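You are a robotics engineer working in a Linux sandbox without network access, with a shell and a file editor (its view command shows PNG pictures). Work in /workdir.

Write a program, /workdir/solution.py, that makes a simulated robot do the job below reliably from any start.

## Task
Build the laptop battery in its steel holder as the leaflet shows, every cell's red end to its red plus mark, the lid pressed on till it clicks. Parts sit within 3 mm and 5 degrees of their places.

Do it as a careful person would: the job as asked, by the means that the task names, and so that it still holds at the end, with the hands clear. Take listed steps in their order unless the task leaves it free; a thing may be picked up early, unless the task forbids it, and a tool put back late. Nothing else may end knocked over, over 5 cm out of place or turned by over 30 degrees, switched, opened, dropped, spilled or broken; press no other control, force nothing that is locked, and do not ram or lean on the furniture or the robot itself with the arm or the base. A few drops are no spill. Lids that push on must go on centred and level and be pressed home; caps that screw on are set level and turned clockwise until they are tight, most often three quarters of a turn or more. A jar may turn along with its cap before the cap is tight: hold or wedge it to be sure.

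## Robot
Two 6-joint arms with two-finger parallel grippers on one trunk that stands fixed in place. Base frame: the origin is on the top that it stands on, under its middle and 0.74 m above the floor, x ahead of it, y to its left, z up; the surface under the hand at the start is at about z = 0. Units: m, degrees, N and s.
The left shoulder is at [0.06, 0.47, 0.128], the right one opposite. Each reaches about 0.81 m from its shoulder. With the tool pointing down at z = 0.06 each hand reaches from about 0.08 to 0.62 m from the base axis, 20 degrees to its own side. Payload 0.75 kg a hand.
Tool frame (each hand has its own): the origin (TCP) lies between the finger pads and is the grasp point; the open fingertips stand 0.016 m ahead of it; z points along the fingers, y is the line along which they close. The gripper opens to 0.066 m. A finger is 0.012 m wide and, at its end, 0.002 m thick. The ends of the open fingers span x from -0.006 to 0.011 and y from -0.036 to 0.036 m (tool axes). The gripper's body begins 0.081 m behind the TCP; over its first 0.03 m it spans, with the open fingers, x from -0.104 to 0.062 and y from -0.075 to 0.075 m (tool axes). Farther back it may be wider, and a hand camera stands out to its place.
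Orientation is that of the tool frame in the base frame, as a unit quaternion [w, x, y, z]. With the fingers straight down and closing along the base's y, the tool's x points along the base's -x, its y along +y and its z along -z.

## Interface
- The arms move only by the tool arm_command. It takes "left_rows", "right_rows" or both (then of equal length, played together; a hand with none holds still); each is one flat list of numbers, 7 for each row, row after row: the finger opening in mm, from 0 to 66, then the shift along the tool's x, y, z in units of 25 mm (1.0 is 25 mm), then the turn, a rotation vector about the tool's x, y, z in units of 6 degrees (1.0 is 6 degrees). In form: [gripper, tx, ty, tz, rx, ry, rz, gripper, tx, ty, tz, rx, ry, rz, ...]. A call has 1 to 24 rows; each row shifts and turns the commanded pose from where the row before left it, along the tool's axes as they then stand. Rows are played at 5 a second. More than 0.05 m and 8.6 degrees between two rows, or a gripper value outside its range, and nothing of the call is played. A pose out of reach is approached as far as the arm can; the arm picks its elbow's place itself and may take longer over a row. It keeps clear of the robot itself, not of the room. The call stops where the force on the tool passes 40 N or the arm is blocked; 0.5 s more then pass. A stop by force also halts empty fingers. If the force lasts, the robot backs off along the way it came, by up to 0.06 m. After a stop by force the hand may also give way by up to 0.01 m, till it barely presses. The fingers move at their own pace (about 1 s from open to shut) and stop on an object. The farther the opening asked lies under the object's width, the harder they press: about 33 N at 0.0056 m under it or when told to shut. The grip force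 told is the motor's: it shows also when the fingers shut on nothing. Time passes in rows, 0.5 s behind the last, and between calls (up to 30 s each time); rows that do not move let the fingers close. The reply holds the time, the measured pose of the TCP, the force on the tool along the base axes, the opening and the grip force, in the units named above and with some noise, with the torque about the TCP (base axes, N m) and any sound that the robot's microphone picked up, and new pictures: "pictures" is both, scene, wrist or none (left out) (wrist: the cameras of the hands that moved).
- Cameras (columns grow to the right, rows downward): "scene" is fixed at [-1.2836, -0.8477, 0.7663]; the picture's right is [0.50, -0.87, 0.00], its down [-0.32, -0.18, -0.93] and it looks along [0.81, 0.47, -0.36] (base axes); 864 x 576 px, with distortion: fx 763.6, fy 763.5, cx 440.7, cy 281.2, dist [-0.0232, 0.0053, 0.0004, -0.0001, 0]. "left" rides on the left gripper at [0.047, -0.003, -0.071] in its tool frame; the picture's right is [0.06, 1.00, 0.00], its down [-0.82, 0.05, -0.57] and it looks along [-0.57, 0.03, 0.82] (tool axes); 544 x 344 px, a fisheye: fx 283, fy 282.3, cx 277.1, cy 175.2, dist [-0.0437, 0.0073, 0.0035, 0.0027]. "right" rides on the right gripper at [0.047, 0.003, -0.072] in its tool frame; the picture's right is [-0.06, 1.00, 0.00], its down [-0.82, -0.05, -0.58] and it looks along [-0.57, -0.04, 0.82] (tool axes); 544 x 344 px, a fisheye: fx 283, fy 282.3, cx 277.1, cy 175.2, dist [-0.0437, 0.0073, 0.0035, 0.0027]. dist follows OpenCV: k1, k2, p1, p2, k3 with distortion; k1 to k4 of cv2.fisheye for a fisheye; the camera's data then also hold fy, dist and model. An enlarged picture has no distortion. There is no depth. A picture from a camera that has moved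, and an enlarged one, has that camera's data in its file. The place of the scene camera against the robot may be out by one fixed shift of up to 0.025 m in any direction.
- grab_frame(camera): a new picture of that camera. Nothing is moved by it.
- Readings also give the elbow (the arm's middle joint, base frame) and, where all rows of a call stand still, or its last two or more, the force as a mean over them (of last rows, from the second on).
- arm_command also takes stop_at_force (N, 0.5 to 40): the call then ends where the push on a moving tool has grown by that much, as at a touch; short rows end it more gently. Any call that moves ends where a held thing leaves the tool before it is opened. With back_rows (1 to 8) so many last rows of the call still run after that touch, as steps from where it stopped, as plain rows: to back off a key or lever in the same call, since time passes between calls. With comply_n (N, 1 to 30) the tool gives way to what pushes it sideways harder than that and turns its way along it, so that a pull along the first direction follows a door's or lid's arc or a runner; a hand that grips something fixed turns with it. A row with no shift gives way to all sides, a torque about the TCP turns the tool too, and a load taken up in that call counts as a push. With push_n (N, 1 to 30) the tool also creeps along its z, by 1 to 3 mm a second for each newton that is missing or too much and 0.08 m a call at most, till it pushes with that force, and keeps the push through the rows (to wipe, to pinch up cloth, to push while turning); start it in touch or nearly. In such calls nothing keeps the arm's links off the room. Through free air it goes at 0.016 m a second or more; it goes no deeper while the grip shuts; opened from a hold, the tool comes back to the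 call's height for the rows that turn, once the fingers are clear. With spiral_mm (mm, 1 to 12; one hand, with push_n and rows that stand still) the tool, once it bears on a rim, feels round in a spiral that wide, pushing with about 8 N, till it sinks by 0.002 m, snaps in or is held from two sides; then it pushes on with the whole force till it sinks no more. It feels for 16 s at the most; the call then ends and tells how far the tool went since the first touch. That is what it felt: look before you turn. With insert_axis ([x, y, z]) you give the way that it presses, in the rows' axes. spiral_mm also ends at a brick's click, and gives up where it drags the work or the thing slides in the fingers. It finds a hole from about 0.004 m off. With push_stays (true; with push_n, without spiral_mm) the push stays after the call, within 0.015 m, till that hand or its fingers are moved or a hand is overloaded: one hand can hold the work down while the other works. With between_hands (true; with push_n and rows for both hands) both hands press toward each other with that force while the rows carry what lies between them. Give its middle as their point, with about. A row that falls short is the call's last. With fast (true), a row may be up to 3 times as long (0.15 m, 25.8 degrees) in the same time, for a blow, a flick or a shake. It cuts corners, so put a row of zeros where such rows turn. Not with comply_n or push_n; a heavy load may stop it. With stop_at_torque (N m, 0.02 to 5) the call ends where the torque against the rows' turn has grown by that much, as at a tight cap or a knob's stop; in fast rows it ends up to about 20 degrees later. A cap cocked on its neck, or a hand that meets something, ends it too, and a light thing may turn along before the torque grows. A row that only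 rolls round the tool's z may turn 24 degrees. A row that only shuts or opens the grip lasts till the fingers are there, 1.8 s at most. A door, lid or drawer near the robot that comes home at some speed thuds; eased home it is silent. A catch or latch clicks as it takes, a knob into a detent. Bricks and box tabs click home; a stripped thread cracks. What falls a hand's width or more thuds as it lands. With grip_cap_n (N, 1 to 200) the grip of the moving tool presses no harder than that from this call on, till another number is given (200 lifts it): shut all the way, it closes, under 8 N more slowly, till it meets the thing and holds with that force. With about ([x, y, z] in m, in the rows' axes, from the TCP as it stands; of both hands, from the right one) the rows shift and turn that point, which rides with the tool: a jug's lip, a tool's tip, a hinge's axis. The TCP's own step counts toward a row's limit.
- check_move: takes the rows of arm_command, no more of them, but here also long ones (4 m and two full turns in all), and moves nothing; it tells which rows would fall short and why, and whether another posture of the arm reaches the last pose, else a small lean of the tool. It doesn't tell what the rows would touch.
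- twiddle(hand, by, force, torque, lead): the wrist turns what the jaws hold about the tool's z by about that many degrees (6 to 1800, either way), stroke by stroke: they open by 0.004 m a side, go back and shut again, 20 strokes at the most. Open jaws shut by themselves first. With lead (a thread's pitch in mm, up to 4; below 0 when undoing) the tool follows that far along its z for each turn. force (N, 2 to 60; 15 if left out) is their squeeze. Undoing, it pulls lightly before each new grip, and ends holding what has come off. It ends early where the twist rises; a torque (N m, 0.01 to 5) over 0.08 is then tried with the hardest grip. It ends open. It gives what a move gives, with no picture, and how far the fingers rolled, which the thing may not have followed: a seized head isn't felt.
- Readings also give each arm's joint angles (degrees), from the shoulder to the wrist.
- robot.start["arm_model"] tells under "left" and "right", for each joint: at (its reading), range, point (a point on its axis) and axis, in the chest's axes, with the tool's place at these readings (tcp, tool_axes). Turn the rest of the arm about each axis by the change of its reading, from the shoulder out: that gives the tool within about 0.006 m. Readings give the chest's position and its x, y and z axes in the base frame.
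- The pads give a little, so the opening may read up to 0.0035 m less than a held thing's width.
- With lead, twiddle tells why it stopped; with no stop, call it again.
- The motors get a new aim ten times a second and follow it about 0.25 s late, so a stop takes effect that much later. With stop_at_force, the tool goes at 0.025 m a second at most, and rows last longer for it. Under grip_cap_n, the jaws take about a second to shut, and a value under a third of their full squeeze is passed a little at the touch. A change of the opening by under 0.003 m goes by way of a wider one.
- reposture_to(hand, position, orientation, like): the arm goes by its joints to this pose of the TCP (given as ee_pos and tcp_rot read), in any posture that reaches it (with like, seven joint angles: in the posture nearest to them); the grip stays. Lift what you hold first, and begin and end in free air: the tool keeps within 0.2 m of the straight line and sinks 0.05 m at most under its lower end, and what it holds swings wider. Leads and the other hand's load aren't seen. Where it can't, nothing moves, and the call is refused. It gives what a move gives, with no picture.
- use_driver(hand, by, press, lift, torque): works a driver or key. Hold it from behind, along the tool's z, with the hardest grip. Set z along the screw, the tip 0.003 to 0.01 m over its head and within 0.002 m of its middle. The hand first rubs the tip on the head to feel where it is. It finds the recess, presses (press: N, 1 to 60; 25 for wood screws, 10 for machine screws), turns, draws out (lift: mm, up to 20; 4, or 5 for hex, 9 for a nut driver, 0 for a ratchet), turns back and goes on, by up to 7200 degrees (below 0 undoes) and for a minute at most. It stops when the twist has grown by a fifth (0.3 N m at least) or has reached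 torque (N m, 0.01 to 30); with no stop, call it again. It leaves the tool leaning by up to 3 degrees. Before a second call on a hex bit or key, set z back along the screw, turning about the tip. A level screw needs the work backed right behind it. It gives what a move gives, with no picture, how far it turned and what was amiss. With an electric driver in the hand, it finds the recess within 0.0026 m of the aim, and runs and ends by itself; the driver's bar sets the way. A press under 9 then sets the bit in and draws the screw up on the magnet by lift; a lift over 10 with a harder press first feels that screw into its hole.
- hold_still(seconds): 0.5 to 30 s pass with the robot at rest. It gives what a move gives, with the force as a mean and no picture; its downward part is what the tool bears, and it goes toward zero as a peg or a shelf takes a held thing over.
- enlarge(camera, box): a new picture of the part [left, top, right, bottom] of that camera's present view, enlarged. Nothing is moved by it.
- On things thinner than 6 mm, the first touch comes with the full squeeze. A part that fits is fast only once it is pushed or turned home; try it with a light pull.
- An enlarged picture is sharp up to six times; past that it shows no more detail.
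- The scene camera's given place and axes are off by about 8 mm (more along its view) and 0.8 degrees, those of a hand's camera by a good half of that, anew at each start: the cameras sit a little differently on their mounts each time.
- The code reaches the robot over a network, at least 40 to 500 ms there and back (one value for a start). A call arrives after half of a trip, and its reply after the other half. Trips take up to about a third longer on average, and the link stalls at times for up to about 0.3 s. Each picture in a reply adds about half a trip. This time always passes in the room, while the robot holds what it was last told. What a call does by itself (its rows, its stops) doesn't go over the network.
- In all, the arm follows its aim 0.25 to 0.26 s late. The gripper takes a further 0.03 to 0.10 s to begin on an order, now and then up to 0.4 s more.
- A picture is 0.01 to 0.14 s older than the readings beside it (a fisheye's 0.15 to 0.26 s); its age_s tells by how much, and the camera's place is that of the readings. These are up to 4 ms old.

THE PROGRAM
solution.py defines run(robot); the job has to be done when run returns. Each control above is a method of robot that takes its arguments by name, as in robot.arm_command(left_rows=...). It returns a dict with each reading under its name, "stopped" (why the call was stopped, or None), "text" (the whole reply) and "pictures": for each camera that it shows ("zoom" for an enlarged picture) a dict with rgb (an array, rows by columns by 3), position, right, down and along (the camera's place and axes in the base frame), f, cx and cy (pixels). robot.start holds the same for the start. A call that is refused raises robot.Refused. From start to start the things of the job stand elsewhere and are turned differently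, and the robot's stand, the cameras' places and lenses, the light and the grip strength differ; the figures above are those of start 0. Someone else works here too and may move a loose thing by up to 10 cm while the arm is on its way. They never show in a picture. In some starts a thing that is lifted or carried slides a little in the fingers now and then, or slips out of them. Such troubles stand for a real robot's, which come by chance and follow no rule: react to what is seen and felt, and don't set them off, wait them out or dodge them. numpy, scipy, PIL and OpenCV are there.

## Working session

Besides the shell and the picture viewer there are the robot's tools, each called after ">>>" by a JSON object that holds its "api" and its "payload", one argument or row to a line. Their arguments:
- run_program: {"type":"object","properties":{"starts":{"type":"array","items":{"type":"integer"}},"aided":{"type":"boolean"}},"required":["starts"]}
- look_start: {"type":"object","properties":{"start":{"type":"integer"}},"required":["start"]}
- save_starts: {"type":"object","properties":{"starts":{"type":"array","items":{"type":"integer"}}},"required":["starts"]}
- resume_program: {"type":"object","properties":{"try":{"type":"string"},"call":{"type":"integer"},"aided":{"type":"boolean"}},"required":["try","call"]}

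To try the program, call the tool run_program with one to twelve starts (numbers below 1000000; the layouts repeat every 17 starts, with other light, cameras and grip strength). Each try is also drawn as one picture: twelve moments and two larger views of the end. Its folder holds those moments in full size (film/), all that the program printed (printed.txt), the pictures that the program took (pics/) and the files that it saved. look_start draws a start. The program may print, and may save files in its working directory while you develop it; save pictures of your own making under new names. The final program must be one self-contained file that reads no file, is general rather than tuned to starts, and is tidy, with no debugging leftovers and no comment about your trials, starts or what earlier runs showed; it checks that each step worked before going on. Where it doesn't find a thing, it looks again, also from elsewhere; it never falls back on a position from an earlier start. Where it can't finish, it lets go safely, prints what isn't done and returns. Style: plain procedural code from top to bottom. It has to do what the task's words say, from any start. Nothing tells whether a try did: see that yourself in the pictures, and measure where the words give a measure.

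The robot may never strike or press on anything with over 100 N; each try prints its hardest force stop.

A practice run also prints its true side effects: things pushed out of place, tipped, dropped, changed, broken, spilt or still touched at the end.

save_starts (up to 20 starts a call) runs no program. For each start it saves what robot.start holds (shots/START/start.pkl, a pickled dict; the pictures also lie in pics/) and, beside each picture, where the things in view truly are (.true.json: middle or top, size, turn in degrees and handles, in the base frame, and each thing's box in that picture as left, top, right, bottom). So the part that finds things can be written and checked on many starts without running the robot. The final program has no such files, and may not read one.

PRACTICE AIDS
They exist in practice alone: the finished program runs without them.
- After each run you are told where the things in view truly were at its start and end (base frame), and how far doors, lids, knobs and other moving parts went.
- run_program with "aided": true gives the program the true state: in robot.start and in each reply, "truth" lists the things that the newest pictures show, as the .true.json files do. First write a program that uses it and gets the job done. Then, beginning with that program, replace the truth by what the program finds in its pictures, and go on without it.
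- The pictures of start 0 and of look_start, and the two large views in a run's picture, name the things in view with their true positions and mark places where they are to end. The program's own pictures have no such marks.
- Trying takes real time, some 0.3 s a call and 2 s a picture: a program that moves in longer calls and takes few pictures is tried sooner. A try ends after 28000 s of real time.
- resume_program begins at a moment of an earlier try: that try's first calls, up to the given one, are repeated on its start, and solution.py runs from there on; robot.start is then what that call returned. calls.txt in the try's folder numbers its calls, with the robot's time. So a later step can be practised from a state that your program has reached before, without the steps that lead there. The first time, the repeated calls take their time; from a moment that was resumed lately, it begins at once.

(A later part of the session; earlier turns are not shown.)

View /workdir/pics/m1.png

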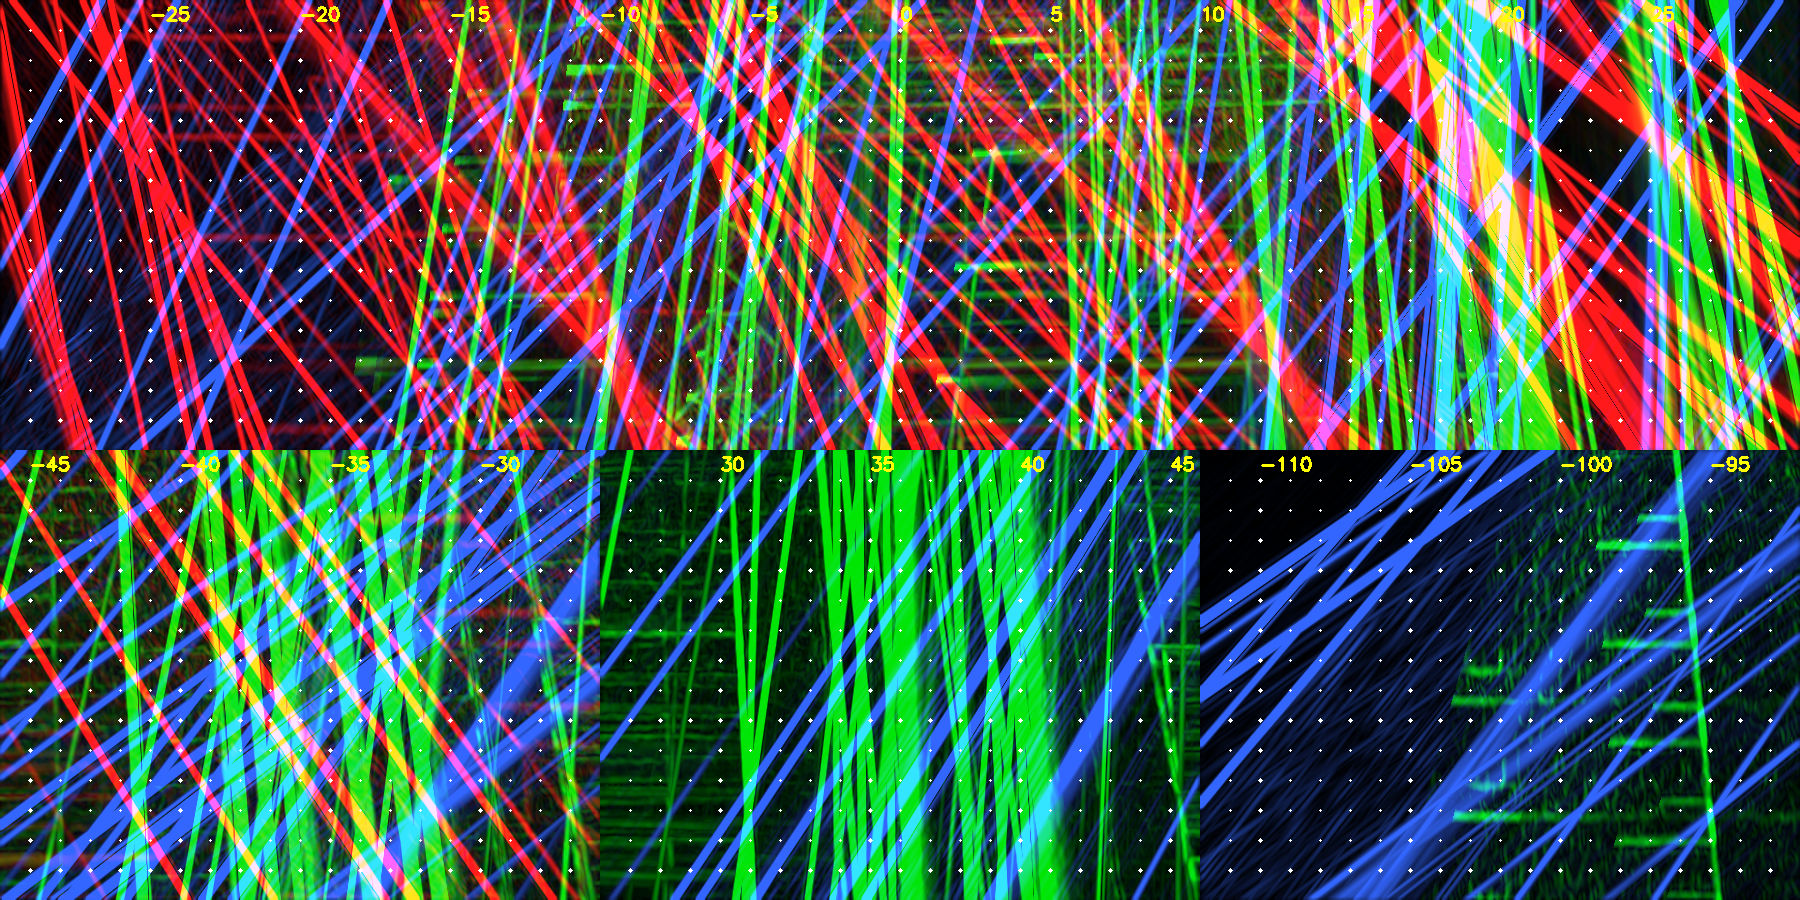

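```bash
cd /workdir && ls -la . dev runs && cat dev/kin.py dev/rec.py dev/logs.py
```

```text
.:
total 40
drwxr-xr-x  7 agent agent 4096 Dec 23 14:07 .
drwxr-xr-x 22 root  root  4096 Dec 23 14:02 ..
drwxr-xr-x  2 agent agent 4096 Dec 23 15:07 dev
-rw-r--r--  1 agent agent  567 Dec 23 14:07 mont.py
drwxr-xr-x  2 agent agent 4096 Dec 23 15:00 pics
drwxr-xr-x 16 agent agent 4096 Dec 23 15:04 runs
drwxr-xr-x 19 agent agent 4096 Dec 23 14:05 shots
-rw-r--r--  1 agent agent 4041 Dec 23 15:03 solution.py
drwxr-xr-x  3 agent agent 4096 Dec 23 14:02 start0
-rw-r--r--  1 agent agent  533 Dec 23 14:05 tools_layout.py

dev:
total 337424
drwxr-xr-x 2 agent agent      4096 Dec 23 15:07 .
drwxr-xr-x 7 agent agent      4096 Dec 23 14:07 ..
-rw-r--r-- 1 agent agent 134306794 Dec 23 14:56 all.pkl
-rw-r--r-- 1 agent agent       587 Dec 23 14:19 an1.py
-rw-r--r-- 1 agent agent      2963 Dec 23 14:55 ba.py
-rw-r--r-- 1 agent agent      1042 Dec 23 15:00 ba2.py
-rw-r--r-- 1 agent agent  32632097 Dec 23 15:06 ba3.pkl
-rw-r--r-- 1 agent agent      1340 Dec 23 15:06 ba3.py
-rw-r--r-- 1 agent agent  41628606 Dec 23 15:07 ba4.pkl
-rw-r--r-- 1 agent agent       295 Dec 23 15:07 ba4.py
-rw-r--r-- 1 agent agent  13182660 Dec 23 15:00 ba_c.pkl
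-rw-r--r-- 1 agent agent      1030 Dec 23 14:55 ba_f.py
-rw-r--r-- 1 agent agent  75641460 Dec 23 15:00 ba_h.pkl
-rw-r--r-- 1 agent agent  12712733 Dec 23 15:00 ba_l.pkl
-rw-r--r-- 1 agent agent  21908558 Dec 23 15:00 ba_r.pkl
-rw-r--r-- 1 agent agent  13392133 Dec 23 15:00 ba_s.pkl
-rw-r--r-- 1 agent agent      1002 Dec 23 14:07 base0.py
-rw-r--r-- 1 agent agent       931 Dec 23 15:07 chk.py
-rw-r--r-- 1 agent agent       452 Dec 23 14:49 fing.py
-rw-r--r-- 1 agent agent      1644 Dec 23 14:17 kin.py
-rw-r--r-- 1 agent agent      1300 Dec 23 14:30 logs.py
-rw-r--r-- 1 agent agent      5276 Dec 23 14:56 models.py
-rw-r--r-- 1 agent agent      1556 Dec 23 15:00 o1.txt
-rw-r--r-- 1 agent agent       763 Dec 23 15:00 o2.txt
-rw-r--r-- 1 agent agent      1755 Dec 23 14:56 prep.py
-rw-r--r-- 1 agent agent       627 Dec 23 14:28 rec.py
-rw-r--r-- 1 agent agent      1805 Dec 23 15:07 sect.py
-rw-r--r-- 1 agent agent      9889 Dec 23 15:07 vis.py

runs:
total 64
drwxr-xr-x 16 agent agent 4096 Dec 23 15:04 .
drwxr-xr-x  7 agent agent 4096 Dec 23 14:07 ..
drwxr-xr-x  4 agent agent 4096 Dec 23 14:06 002_start3
drwxr-xr-x  3 agent agent 4096 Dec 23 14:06 003_start3
drwxr-xr-x  4 agent agent 4096 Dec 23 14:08 004_start3
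drwxr-xr-x  4 agent agent 4096 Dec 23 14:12 005_start3
drwxr-xr-x  4 agent agent 4096 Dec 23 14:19 006_start3
drwxr-xr-x  4 agent agent 4096 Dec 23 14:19 006_start5
drwxr-xr-x  4 agent agent 4096 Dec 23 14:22 007_start3
drwxr-xr-x  4 agent agent 4096 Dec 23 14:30 008_start0
drwxr-xr-x  4 agent agent 4096 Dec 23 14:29 008_start1
drwxr-xr-x  4 agent agent 4096 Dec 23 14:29 008_start10
drwxr-xr-x  4 agent agent 4096 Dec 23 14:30 008_start2
drwxr-xr-x  4 agent agent 4096 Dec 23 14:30 008_start7
drwxr-xr-x  4 agent agent 4096 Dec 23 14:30 008_start9
drwxr-xr-x  4 agent agent 4096 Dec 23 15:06 009_start0
import numpy as np, pickle, time
from scipy.spatial.transform import Rotation as Rot
SH={'left':np.array([60,470,128.]),'right':np.array([60,-470,128.])}
L1,L2,L3=305.94,300.0,199.8
R0=np.array([[0,0,1],[0,1,0],[-1,0,0.]])
def pose_of(r,h):
    T=np.eye(4); w,x,y,z=r[h+'_tcp_rot']; T[:3,:3]=Rot.from_quat([x,y,z,w]).as_matrix(); T[:3,3]=np.array(r[h+'_ee_pos'])*1000; return T
def down(p,yaw,pitch=0):
    T=np.eye(4); T[:3,:3]=Rot.from_euler('z',yaw,degrees=True).as_matrix()@np.diag([-1.,1,-1])@Rot.from_euler('y',pitch,degrees=True).as_matrix(); T[:3,3]=p; return T
def ik(h,T):
    w=T[:3,3]-L3*T[:3,2]-SH[h]; r=np.hypot(w[0],w[1]); d=np.linalg.norm(w)
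    q1=np.arctan2(w[1],w[0]); q3=np.arccos((d*d-L1*L1-L2*L2)/(2*L1*L2))
    q2=-np.arctan2(w[2],r)-np.arctan2(L2*np.sin(q3),L1+L2*np.cos(q3))
    F=Rot.from_euler('ZY',[q1,q2+q3]).as_matrix()
    return np.degrees([q1,q2,q3,*Rot.from_matrix(F.T@T[:3,:3]@R0.T).as_euler('XYX')])
def fk(h,q):
    q=np.radians(q); U=Rot.from_euler('ZY',q[:2]).as_matrix(); F=Rot.from_euler('ZY',[q[0],q[1]+q[2]]).as_matrix()
    T=np.eye(4); T[:3,:3]=F@Rot.from_euler('XYX',q[3:]).as_matrix()@R0; T[:3,3]=SH[h]+L1*U[:,0]+L2*F[:,0]+L3*T[:3,2]; return T
def rows_between(A,B,g,step=30,turn=8):
    rv=Rot.from_matrix(A[:3,:3].T@B[:3,:3]).as_rotvec()
    n=max(1,int(np.ceil(np.linalg.norm(B[:3,3]-A[:3,3])/step)),int(np.ceil(np.degrees(np.linalg.norm(rv))/turn)))
    out=[];R=A[:3,:3]
    for i in range(n):
        out.append([g,*(R.T@(B[:3,3]-A[:3,3])/n/25),*(np.degrees(rv)/n/6)])
        R=R@Rot.from_rotvec(rv/n).as_matrix()
    return out
np.set_printoptions(precision=2,suppress=True,linewidth=200)

# ---- development only ----
import pickle as _pickle
class _Rec:
    def __init__(s,robot):
        s._r=robot; s.start=robot.start; s.Refused=robot.Refused; s._f=open('log.pkl','wb'); s._put(('start',{},robot.start))
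    def _put(s,x):
        _pickle.dump(x,s._f); s._f.flush()
    def note(s,tag,**k): s._put(('note',k,tag))
    def __getattr__(s,n):
        f=getattr(s._r,n)
        def call(**k):
            try: r=f(**k)
            except s.Refused as e:
                s._put((n,k,'refused: '+str(e))); raise
            s._put((n,k,r)); return r
        return call
_run=run
def run(robot):
    _run(_Rec(robot))
import pickle, numpy as np, cv2
def load(run):
    out=[]
    with open(f'/workdir/runs/{run}/log.pkl','rb') as f:
        while True:
            try: out.append(pickle.load(f))
            except (EOFError,pickle.UnpicklingError): return out
def views(run):
    V=[];last=None;seen={}
    for n,k,r in load(run):
        if n=='note': V.append(dict(tag=r,**k,reading=last,pics=[])); continue
        if isinstance(r,str): continue
        if 'time_s' in r: last=r
        names={}
        for t in r.get('truth',[]): names.setdefault(t['name'],[]).append(t)
        for m,v in names.items():
            if len(v)>=len(seen.get(m,[])): seen[m]=v
        if n in('grab_frame','enlarge') and V: V[-1]['pics']+=list(r['pictures'].values()); V[-1]['truth']=dict(seen)
    return V
def sheet(ims,cols,out,scale=1):
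    h=max(i.shape[0] for i in ims); w=max(i.shape[1] for i in ims)
    rows=[]
    for k in range(0,len(ims),cols):
        g=ims[k:k+cols]; hh=max(i.shape[0] for i in g); W=np.zeros((hh,w*cols,3),np.uint8)
        for j,i in enumerate(g): W[:i.shape[0],j*w:j*w+i.shape[1]]=i
        rows.append(W)
    W=np.vstack(rows)
    if scale!=1: W=cv2.resize(W,None,fx=scale,fy=scale,interpolation=cv2.INTER_AREA if scale<1 else cv2.INTER_CUBIC)
    cv2.imwrite('/workdir/pics/'+out,W[...,::-1])
```

```bash
cd /workdir && cat dev/vis.py dev/models.py
```

```text
import cv2
import numpy as np
from scipy.ndimage import gaussian_filter1d, map_coordinates
from scipy.spatial import ConvexHull
from scipy.spatial.transform import Rotation as Rot

CONTRAST = {"red": (1, -0.5, -0.5), "green": (-0.8, 1, -0.2), "blue": (-1, 0, 1), "yellow": (0.5, 0.5, -1), "tan": (1, 0, -1),
            "black": (-0.33, -0.33, -0.33), "white": (0, 0.5, 0.5), "ivory": (-0.5, 0, 1), "olive": (-0.7, 0.2, -0.2), "label": (0.33, 0.33, 0.33), "steel": (0.33, 0.33, 0.33)}

def pose(x=0.0, y=0.0, z=0.0, yaw=0.0, pitch=0.0, roll=0.0):
    out = np.eye(4)
    out[:3, :3] = Rot.from_euler("ZYX", [yaw, pitch, roll], degrees=True).as_matrix()
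    out[:3, 3] = x, y, z
    return out
inv = np.linalg.inv
def moved(frame, points): return np.asarray(points, float) @ frame[:3, :3].T + frame[:3, 3]
def from_twist(t):
    out = np.eye(4); out[:3, :3] = Rot.from_rotvec(t[3:], degrees=True).as_matrix(); out[:3, 3] = t[:3]; return out
def to_twist(T): return np.r_[T[:3, 3], Rot.from_matrix(T[:3, :3]).as_rotvec(degrees=True)]
def unit(v): return v / np.linalg.norm(v, axis=-1, keepdims=True)
def camera_pose(p):
    T = np.eye(4); T[:3, :3] = Rot.from_matrix(np.c_[p["right"], p["down"], p["along"]]).as_matrix(); T[:3, 3] = 1000 * np.asarray(p["position"]); return T
def project(p, X):
    if p.get("model") == "fisheye":
        r = np.hypot(X[:, 0], X[:, 1]) + 1e-9
        a = np.arctan2(r, X[:, 2]); k = p["dist"]
        s = a * (1 + k[0] * a**2 + k[1] * a**4 + k[2] * a**6 + k[3] * a**8) / r
    else:
        s = 1 / np.maximum(X[:, 2], 1e-3)
    return np.c_[p["f"] * X[:, 0] * s + p["cx"], p.get("fy", p["f"]) * X[:, 1] * s + p["cy"]] - 0.5 * (p.get("model") == "fisheye")
def rays(p, uv):
    uv = uv + 0.5 * (p.get("model") == "fisheye")
    x = (uv[:, 0] - p["cx"]) / p["f"]; y = (uv[:, 1] - p["cy"]) / p.get("fy", p["f"])
    if p.get("model") != "fisheye": return unit(np.c_[x, y, np.ones_like(x)])
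    r = np.hypot(x, y) + 1e-9; a = r; k = p["dist"]
    for _ in range(8): a = r / (1 + k[0] * a**2 + k[1] * a**4 + k[2] * a**6 + k[3] * a**8)
    return np.c_[x / r * np.sin(a), y / r * np.sin(a), np.cos(a)]

def solid(points, tint):
    points = np.array(points, float)
    hull = ConvexHull(points)
    ends, sides = [], []
    for i, others in enumerate(hull.neighbors):
        for k, j in enumerate(others):
            if i < j and hull.equations[i, :3] @ hull.equations[j, :3] < 0.9999:
                ends.append(np.delete(hull.simplices[i], k)); sides.append(hull.equations[[i, j]])
    return {"points": points, "ends": np.array(ends), "sides": np.array(sides), "planes": np.unique(hull.equations.round(6), axis=0), "tint": tint}
def box_points(xs, ys, zs): return [(x, y, z) for x in xs for y in ys for z in zs]

def cast(scene, dirs):
    depth = np.full(len(dirs), np.inf); tint = np.full(len(dirs), "", "U8")
    for T, solids in scene:
        eye = inv(T)[:3, 3]; d = dirs @ T[:3, :3]
        for s in solids:
            n = s["planes"][:, :3]; sl = d @ n.T
            sl[np.abs(sl) < 1e-9] = 1e-9
            t = -(n @ eye + s["planes"][:, 3]) / sl
            a = np.where(sl < 0, t, -np.inf).max(1); b = np.where(sl > 0, t, np.inf).min(1)
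            hit = (a < b) & (a > 0) & (a < depth)
            depth[hit] = a[hit]; tint[hit] = s["tint"]
    return depth, tint

def outline(p, T, solids, others, gap=5, margin=1.5):
    eye = np.r_[inv(T)[:3, 3], 1]; rows = []
    for i, s in enumerate(solids):
        if s["tint"] not in CONTRAST: continue
        facing = s["sides"] @ eye > 0
        for a, b in s["ends"][facing[:, 0] != facing[:, 1]]:
            A, B = moved(T, s["points"][[a, b]])
            n = int(min(150, p["f"] * np.linalg.norm(unit(A) - unit(B)) / gap + 0.7))
            rows += [(i, a, b, (k + 0.5) / n) for k in range(n)]
    if not rows: return None
    A = np.array([solids[i]["points"][a] for i, a, b, t in rows]); B = np.array([solids[i]["points"][b] for i, a, b, t in rows])
    t = np.array([r[3] for r in rows])[:, None]; P = A + t * (B - A)
    mid = np.array([s["points"].mean(0) for s in solids])[[r[0] for r in rows]]; tint = np.array([solids[r[0]]["tint"] for r in rows])
    uv = project(p, moved(T, P)); along = unit(project(p, moved(T, P + 1e-3 * (B - A))) - uv + 1e-12)
    N = np.c_[-along[:, 1], along[:, 0]]
    N *= np.sign(((project(p, moved(T, P + 1e-3 * (mid - P))) - uv) * N).sum(1))[:, None]
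    h, w = p["rgb"].shape[:2]
    ok = (uv[:, 0] > 4) & (uv[:, 0] < w - 5) & (uv[:, 1] > 4) & (uv[:, 1] < h - 5) & (moved(T, P)[:, 2] > 10)
    k = np.flatnonzero(ok); scene = [(T, solids)] + others
    dist = np.linalg.norm(moved(T, P[k]), axis=1)
    d0, _ = cast(scene, unit(moved(T, P[k])))
    _, tin = cast(scene, rays(p, uv[k] + margin * N[k])); _, tout = cast(scene, rays(p, uv[k] - margin * N[k]))
    k = k[(d0 > dist - 0.5) & (tin == tint[k]) & (tout != tint[k]) & (tout != 'finger')]
    return dict(P=P[k], N=N[k], tint=tint[k], rows=[rows[i] for i in k])

def find_edges(p, uv, N, tint, reach):
    steps = np.arange(-reach - 3, reach + 3.01, 0.5)
    img = p["rgb"].astype(np.float32)
    prof = 0
    for side in (-1.5, 0, 1.5):
        at = (uv + side * np.c_[-N[:, 1], N[:, 0]])[:, None] + steps[None, :, None] * N[:, None]
        at = at.astype(np.float32)
        prof = prof + cv2.remap(img, at[..., 0], at[..., 1], cv2.INTER_LINEAR, borderMode=cv2.BORDER_REPLICATE) / 3
    prof = (prof * np.array([CONTRAST[t] for t in tint])[:, None]).sum(2)
    g = 2 * gaussian_filter1d(prof, 1.6, axis=1, order=1, mode='nearest')[:, 5:-5]; steps = steps[5:-5]
    peak = (g[:, 1:-1] >= g[:, :-2]) & (g[:, 1:-1] > g[:, 2:])
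    score = np.where(peak, g[:, 1:-1], 0) * np.exp(-0.5 * (steps[1:-1] / (0.8 * reach)) ** 2)
    k = score.argmax(1) + 1; i = np.arange(len(k))
    off = steps[k] + 0.25 * (g[i, k + 1] - g[i, k - 1]) / np.maximum(2 * g[i, k] - g[i, k - 1] - g[i, k + 1], 1e-6)
    st = np.where(score.max(1) > 0, g[i, k], 0)
    return np.where(st > 0, off, 0), st

def fit(pics, T, solids, others, sigma, reaches=(12, 8, 5, 3, 2)):
    T0 = T; prior = np.diag(1 / np.asarray(sigma, float) ** 2)
    for reach in reaches:
        obs = []
        for p in pics:
            o = outline(p, T, solids, others)
            if o is None or not len(o['P']): continue
            uv = project(p, moved(T, o['P'])); rr = max(3, round(reach * (p['f'] / 283) ** (1 if reach > 3 else 0.5)))
            off, st = find_edges(p, uv, o['N'], o['tint'], rr)
            o.update(p=p, at=uv + off[:, None] * o['N'], w=np.clip((st - 1.0) / 3, 0, 1), rr=rr, st=st); obs.append(o)
        if not obs: return T, [], 0
        def res(T): return np.concatenate([((project(o['p'], moved(T, o['P'])) - o['at']) * o['N']).sum(1) for o in obs])
        w0 = np.concatenate([o['w'] for o in obs]); sc = np.concatenate([np.full(len(o['w']), o['rr']) for o in obs])
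        for f in (1, .7, .5, .35, .25, .25):
            r = res(T); J = np.stack([(res(T @ from_twist(1e-3 * e)) - r) / 1e-3 for e in np.eye(6)], 1)
            w = w0 / (1 + (r / (f * sc)) ** 2) ** 2 / 4
            T = T @ from_twist(-np.linalg.solve(J.T @ (w[:, None] * J) + prior, J.T @ (w * r) + prior @ to_twist(inv(T0) @ T)))
    r = res(T)
    return T, obs, np.mean((w0 > 0.2) & (np.abs(r) < 0.4 * sc))

def draw(p, T, obs, scale=1, gain=1):
    im = np.ascontiguousarray((255 * np.clip(p['rgb'] / 255 * gain, 0, 1) ** 0.8).astype(np.uint8))
    if scale != 1: im = cv2.resize(im, None, fx=scale, fy=scale, interpolation=cv2.INTER_CUBIC)
    for o in obs:
        if o['p'] is not p: continue
        uv = project(p, moved(T, o['P'])); r = ((uv - o['at']) * o['N']).sum(1)
        for q, e, w in zip(uv, r, o['w']):
            c = (0, 255, 0) if abs(e) < 0.4 * o['rr'] and w > .2 else (255, 0, 255)
            cv2.circle(im, tuple(np.round(((q + .5) * scale - .5) * 16).astype(int)), 14, c, -1, cv2.LINE_AA, 4)
    return im

def classes(rgb):
    c = cv2.GaussianBlur(rgb.astype(np.float32), (0, 0), 0.7) + 8
    a = np.log(c[..., 0] / c[..., 1]); b = np.log(c[..., 2] / c[..., 1]); lum = c.mean(2)
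    grey = (np.abs(a) < 0.15) & (np.abs(b) < 0.15) & (lum > 75)
    a -= np.median(a[grey]); b -= np.median(b[grey]); lum = lum / np.median(lum[grey])
    return {"red": (a > 0.35) & (b > -0.3), "green": (a < -0.3) & (b < 0.05), "blue": (b > 0.2) & (a < -0.1), "yellow": (b < -0.45) & (a < 0.3) & (a > -0.05),
            "tan": (b < -0.13) & (b > -0.45) & (a > 0.03) & (a < 0.3), "black": (lum < 0.6) & (np.abs(a) < 0.3) & (np.abs(b) < 0.3)}

def match(p, cam, z, solids, centre, span, yaws, tints, hide=None, step=2.5):
    """top-down template match; cam: camera pose in the table's frame"""
    g = np.arange(-span - 140, span + 140, step); X, Y = np.meshgrid(g + centre[0], g + centre[1])
    uv = project(p, moved(inv(cam), np.c_[X.ravel(), Y.ravel(), np.full(X.size, z)])).reshape(*X.shape, 2).astype(np.float32)
    cl = classes(p['rgb']); tops = [cv2.remap(cv2.GaussianBlur((cl[t] & ~hide if hide is not None else cl[t]).astype(np.float32), (0, 0), 1), uv[..., 0], uv[..., 1], cv2.INTER_LINEAR) for t in tints]
    k = np.arange(-140, 140.1, step); U, V = np.meshgrid(k, k)
    _, lab = cast([(pose(z=-1e5), solids)], unit(np.c_[U.ravel(), V.ravel(), np.full(U.size, -1e5)]))
    tm = []
    for t in tints:
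        m = (lab == t).reshape(U.shape).astype(np.float32); d = cv2.GaussianBlur(m, (0, 0), 1.5) - 0.9 * cv2.GaussianBlur(m, (0, 0), 5); tm.append(d / (d * m).sum() / len(tints))
    best = (-1,)
    for yaw in yaws:
        M = cv2.getRotationMatrix2D(((len(k) - 1) / 2,) * 2, -yaw, 1)
        s = sum(cv2.matchTemplate(a, cv2.warpAffine(b, M, b.shape), cv2.TM_CCORR) for a, b in zip(tops, tm))
        i, j = np.unravel_index(s.argmax(), s.shape)
        if s[i, j] > best[0]: best = (s[i, j], pose(X[i, j] + 140, Y[i, j] + 140, 0, yaw))
    return best
np.set_printoptions(precision=2,suppress=True,linewidth=200)
from ba import *
def fingers(g,tint='finger'):
    out=[]
    for s in (-1,1):
        y=g/2-0.2
        out.append(solid([(x,s*(y+d),16) for x in (7.9,-2.9) for d in (-.3,2)]+[(x,s*(y+d),-40) for x in (19,-26) for d in (5,36)],tint))
        out.append(solid(box_points((-20,19),(s*(y+8),s*(y+45)),(-60,-25)),tint))
    return out
def box(xs,ys,zs,t): return solid(box_points(xs,ys,zs),t)
def holder(q,arg=None):
    z=q['zt']; S=[box((-125,125),(-48,48),(0,z),'plain'),box((-q['yx'],q['yx']),(q['ya'],q['yb']),(z,z+q['yz']),'yellow')]
    for a in (-1,1):
        for b in (-1,1):
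            prof=[(0,0),(0,q['h']-q['cz']),(q['cw'],q['h']),(q['w']-q['co'],q['h']),(q['w'],q['h']-q['co']),(q['w'],0)]
            S.append(solid([(a*(q['ix']+d),b*y,z+e) for d,e in prof for y in (q['ey'],q['iy']+q['e2'])],'blue'))
            S.append(solid([(a*x,b*(q['iy']+d),z+e) for d,e in prof for x in (q['ex'],q['ix']+q['w'])],'blue'))
    return S
HP=dict(zt=12,yx=100,ya=-47,yb=-37,yz=.1,h=6,cz=2,cw=2,w=5,co=.05,ix=107.5,iy=28,ey=11,ex=90,e2=0.1)
def shell(q,arg=None):
    zf=q['zf']; L,W,H,t,c=q['L'],q['W'],q['H'],q['t'],q['c']
    S=[box((-L,L),(-W,W),(0,zf),'black')]
    prof=[(0,0),(0,H-c),(c,H),(t,H-.01),(t,0)]
    for s in (-1,1):
        S.append(solid([(x,s*(W-d),e) for d,e in prof for x in (-L+c,L-c)],'black')); S.append(solid([(s*(L-d),y,e) for d,e in prof for y in (-W+c,W-c)],'black'))
        S.append(box((s*q['sl'],s*q['we']),(q['wi'],q['wa']),(zf,q['wz']),'white'))
        for d in (-1,1): S.append(box((s*35+d*1.9,s*35+d*2.7),(-26,16),(zf,q['rz']),'black'))
    S.append(box((-q['we'],q['we']),(q['wa'],q['wb']),(zf,q['wz']),'white'))
    S.append(box((-105,105),(q['wi']-2,q['wi']),(zf,q['iz']),'black'))
    m=(q['y1']+q['y2'])/2; S.append(box((-105,105),(m-1,m+1),(zf,9),'black'))
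    for k in (-1,0,1):
        for y in (q['y1'],q['y2']):
            x=k*q['pitch']
            S.append(box((x+q['ra'],x+q['rb']),(y-q['rw'],y+q['rw']),(zf,zf+.05),'red'))
            px=x+q['px']; py=y+q['py']
            S.append(box((px-q['pl'],px+q['pl']),(py-q['pw'],py+q['pw']),(zf,zf+.07),'white')); S.append(box((px-q['pw2'],px+q['pw2']),(py-q['pl2'],py+q['pl2']),(zf,zf+.07),'white'))
            S.append(box((x+q['ma'],x+q['mb']),(y+q['my']-q['mw'],y+q['my']+q['mw']),(zf,zf+.07),'white'))
    return S
SP=dict(zf=1.6,L=107,W=27.5,H=12,t=1.5,c=.5,sl=55.5,we=105.5,wi=17,wa=19.5,wb=25,wz=10,iz=10,rz=7,y1=-16,y2=5,pitch=70,ra=15,rb=30,rw=6.5,px=22.5,py=0,pl=4.5,pw=1,pl2=4.5,pw2=1,ma=-27,mb=-22,my=0,mw=1)
def lid(q,arg=None):
    L,W,H,c=q['L'],q['W'],q['H'],q['c']
    return [solid(box_points((-L,L),(-W,W),(0,H-c))+box_points((-L+c,L-c),(-W+c,W-c),(H,)),'black'),box((q['a'],q['b']),(q['ya'],q['yb']),(H,H+.1),'white')]
LP=dict(L=109,W=29.5,H=14,c=.3,a=-40,b=30,ya=-5,yb=5)
def plate_pts(q): 
    return box_points((-q['pt'],q['pt']),(-q['pl'],q['pl']),(0,q['ph']))
def rack(q,arg=None):
    S=[box((-q['L'],q['L']),(-q['W'],q['W']),(0,q['H']),'tan')]
    for x in (q['x1'],q['x2']):
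        S.append(box((x-4.5,x+4.5),(-24,24),(q['H'],13),'tan')); S.append(solid(np.array(plate_pts(q))+[x,0,q['H']],'ivory'))
    S.append(box((q['bx']-59,q['bx']+59),(q['by']-4,q['by']+4),(q['H'],13),'tan'))
    S.append(box((q['bx']-q['bl'],q['bx']+q['bl']),(q['by']-q['bt'],q['by']+q['bt']),(q['H'],q['bh']),'olive'))
    S.append(box((q['bx']+q['ca'],q['bx']+q['cb']),(q['by']+q['cy0'],q['by']+q['cy']),(q['cz0'],q['cz']),'blue'))
    return S
RP=dict(L=105,W=30,H=5,x1=-88,x2=-48,pt=1.5,pl=20,ph=17,bx=40,by=0,bl=55,bt=.8,bh=21,ca=-11,cb=11,cy0=.8,cy=5,cz0=16,cz=22)
def ring(x,r): return [(x,r*np.cos(a),r*np.sin(a)) for a in np.linspace(0,2*np.pi,24,endpoint=False)]
def cell(q,arg=None):
    return [solid(ring(q['a'],q['r'])+ring(q['m'],q['r']),'green'),solid(ring(q['m'],q['r2'])+ring(q['b'],q['r2']),'red')]
CP=dict(a=-32.5,m=22,b=32,r=9.1,r2=9.1)
def crack(q,arg):
    S=[box((-q['L'],q['L']),(-q['W'],q['W']),(0,q['H']),'tan')]
    for x,y,yaw in arg:
        T=pose(x,y,q['z'],yaw); S+=[solid(moved(T,s['points']),s['tint']) for s in cell(q)]
        for s in (-1,1): S.append(solid(moved(T,box_points((-25,25),(s*7,s*10),(-9,-6))),'tan'))
    return S
CP.update(L=75,W=92,H=5,z=14)
def true_pose(t): return pose(t['centre'][0]*1000,t['centre'][1]*1000,0,t['yaw'])
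def finger_mask(p,others):
    h,w=p['rgb'].shape[:2]; U,V=np.meshgrid(np.arange(0,w,4)+1.5,np.arange(0,h,4)+1.5)
    return cv2.resize((cast(others,rays(p,np.c_[U.ravel(),V.ravel()]))[1]!='').reshape(U.shape).astype(np.uint8),(w,h),interpolation=cv2.INTER_NEAREST)>0
def tips(g):
    return [solid([(x,s*(g/2-.15+d),16) for x in (7.5,-2.5) for d in (0,1.6)]+[(x,s*(g/2-.15+d),-8) for x in (11.5,-11.5) for d in (2.55,14.5)],'black') for s in (-1,1)]
def find_tool(pics,T,g):
    p=pics[0]; S=tips(g); o=outline(p,T,S,[],gap=3); k=o['P'][:,2]>-7.9; P,N=o['P'][k],o['N'][k]
    lum=cv2.GaussianBlur(np.log(p['rgb'].mean(2)+10),(0,0),1.5); best=None
    for d in np.mgrid[-10:10.1:1,-10:10.1:1,-10:10.1:1].reshape(3,-1).T:
        uv=project(p,moved(T,P+d)); s=np.minimum(map_coordinates(lum,(uv-3*N).T[::-1],order=1)-map_coordinates(lum,(uv+3*N).T[::-1],order=1),.7).mean()
        if best is None or s>best[0]: best=(s,d)
    return fit(pics,T@pose(*best[1]),S,[],[3,3,3,.3,.3,.3],(4,3,2))[0]
```

```bash
cd /workdir && cat solution.py | head -150; cat mont.py; ls shots | head -30; ls shots/0 shots/0/pics
```

```text
import numpy as np, pickle, time
from scipy.spatial.transform import Rotation as Rot
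SH={'left':np.array([60,470,128.]),'right':np.array([60,-470,128.])}
L1,L2,L3=305.94,300.0,199.8
R0=np.array([[0,0,1],[0,1,0],[-1,0,0.]])
def pose_of(r,h):
    T=np.eye(4); w,x,y,z=r[h+'_tcp_rot']; T[:3,:3]=Rot.from_quat([x,y,z,w]).as_matrix(); T[:3,3]=np.array(r[h+'_ee_pos'])*1000; return T
def down(p,yaw,pitch=0):
    T=np.eye(4); T[:3,:3]=Rot.from_euler('z',yaw,degrees=True).as_matrix()@np.diag([-1.,1,-1])@Rot.from_euler('y',pitch,degrees=True).as_matrix(); T[:3,3]=p; return T
def ik(h,T):
    w=T[:3,3]-L3*T[:3,2]-SH[h]; r=np.hypot(w[0],w[1]); d=np.linalg.norm(w)
    q1=np.arctan2(w[1],w[0]); q3=np.arccos((d*d-L1*L1-L2*L2)/(2*L1*L2))
    q2=-np.arctan2(w[2],r)-np.arctan2(L2*np.sin(q3),L1+L2*np.cos(q3))
    F=Rot.from_euler('ZY',[q1,q2+q3]).as_matrix()
    return np.degrees([q1,q2,q3,*Rot.from_matrix(F.T@T[:3,:3]@R0.T).as_euler('XYX')])
def fk(h,q):
    q=np.radians(q); U=Rot.from_euler('ZY',q[:2]).as_matrix(); F=Rot.from_euler('ZY',[q[0],q[1]+q[2]]).as_matrix()
    T=np.eye(4); T[:3,:3]=F@Rot.from_euler('XYX',q[3:]).as_matrix()@R0; T[:3,3]=SH[h]+L1*U[:,0]+L2*F[:,0]+L3*T[:3,2]; return T
def rows_between(A,B,g,step=30,turn=8):
    rv=Rot.from_matrix(A[:3,:3].T@B[:3,:3]).as_rotvec()
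    n=max(1,int(np.ceil(np.linalg.norm(B[:3,3]-A[:3,3])/step)),int(np.ceil(np.degrees(np.linalg.norm(rv))/turn)))
    out=[];R=A[:3,:3]
    for i in range(n):
        out.append([g,*(R.T@(B[:3,3]-A[:3,3])/n/25),*(np.degrees(rv)/n/6)])
        R=R@Rot.from_rotvec(rv/n).as_matrix()
    return out
np.set_printoptions(precision=2,suppress=True,linewidth=200)
def run(robot):
    r=robot.start; C={h:pose_of(r,h) for h in ('left','right')}; seen={}
    for t in r['truth']: seen.setdefault(t['name'],[]).append(t)
    def go(h,B,g=66,**k):
        nonlocal r
        rows=rows_between(C[h],B,g)+[[g,0,0,0,0,0,0]]*3
        for i in range(0,len(rows),24):
            r=robot.arm_command(**{h+'_rows':[float(v) for w in rows[i:i+24] for v in w]},**k)
            if r['stopped']: print(r['stopped'])
        C[h]=B
    def shots(h,tag,boxes=()):
        robot.hold_still(seconds=8)
        robot.note(tag,hand=h)
        robot.grab_frame(camera=h)
        for b in boxes: robot.enlarge(camera=h,box=b)
    def rel(name,d,i=0):
        t=seen[name][i]; p=np.array(t['centre'])*1000; p[2]=0
        return p+Rot.from_euler('z',t['yaw'],degrees=True).apply(d), t['yaw']
    h='right'
    go(h,down([200,-330,230],0))
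    Z=lambda *vs:[[222,v-55,332,v+55] for v in vs]
    for name,d,dy,boxes in [('lower battery shell',[0,0,50],180,Z(55,150,245)),('lower battery shell',[70,15,45],180,Z(55,150,245)),('lower battery shell',[-60,0,45],180,Z(55,180)),
            ('lower battery shell',[-36,-20,45],270,Z(55,140)),('lower battery shell',[-36,50,45],270,Z(200)),('lower battery shell',[36,-60,45],90,Z(215)),('lower battery shell',[50,25,45],90,Z(55,130)),('lower battery shell',[0,0,110],90,[]),
            ('lower battery shell',[-60,0,45],45,Z(60,150)),
            ('battery lid',[-100,-60,45],90,Z(180)),
            ('slotted parts rack',[30,-60,45],90,Z(230)),('slotted parts rack',[-68,-10,50],90,Z(70,160)),('slotted parts rack',[10,0,50],180,Z(55,150,240)),('slotted parts rack',[60,0,50],180,Z(55,150,240)),('slotted parts rack',[40,45,50],270,Z(210)),]:
        p,yaw=rel(name,d); go(h,down(p,yaw+dy)); shots(h,name,boxes)

# ---- development only ----
import pickle as _pickle
class _Rec:
    def __init__(s,robot):
        s._r=robot; s.start=robot.start; s.Refused=robot.Refused; s._f=open('log.pkl','wb'); s._put(('start',{},robot.start))
    def _put(s,x):
        _pickle.dump(x,s._f); s._f.flush()
    def note(s,tag,**k): s._put(('note',k,tag))
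    def __getattr__(s,n):
        f=getattr(s._r,n)
        def call(**k):
            try: r=f(**k)
            except s.Refused as e:
                s._put((n,k,'refused: '+str(e))); raise
            s._put((n,k,r)); return r
        return call
_run=run
def run(robot):
    _run(_Rec(robot))
import sys
from PIL import Image, ImageDraw
def mont(out,files,cols,w):
    ims=[Image.open(f).convert('RGB') for f in files]
    ims=[i.resize((w,int(i.height*w/i.width)),Image.LANCZOS) for i in ims]
    h=max(i.height for i in ims); rows=(len(ims)+cols-1)//cols
    W=Image.new('RGB',(w*cols,h*rows))
    for k,i in enumerate(ims):
        ImageDraw.Draw(i).text((3,3),files[k].split('/')[-1],fill=(255,255,0))
        W.paste(i,((k%cols)*w,(k//cols)*h))
    W.save(out)
if __name__=='__main__':
    mont(sys.argv[1],sys.argv[4:],int(sys.argv[2]),int(sys.argv[3]))
0
1
10
11
12
13
14
15
16
2
3
4
5
6
7
8
9
shots/0:
pics
start.pkl

shots/0/pics:
000_left.json
000_left.png
000_left.true.json
000_right.json
000_right.png
000_right.true.json
000_scene.json
000_scene.png
000_scene.true.json
```

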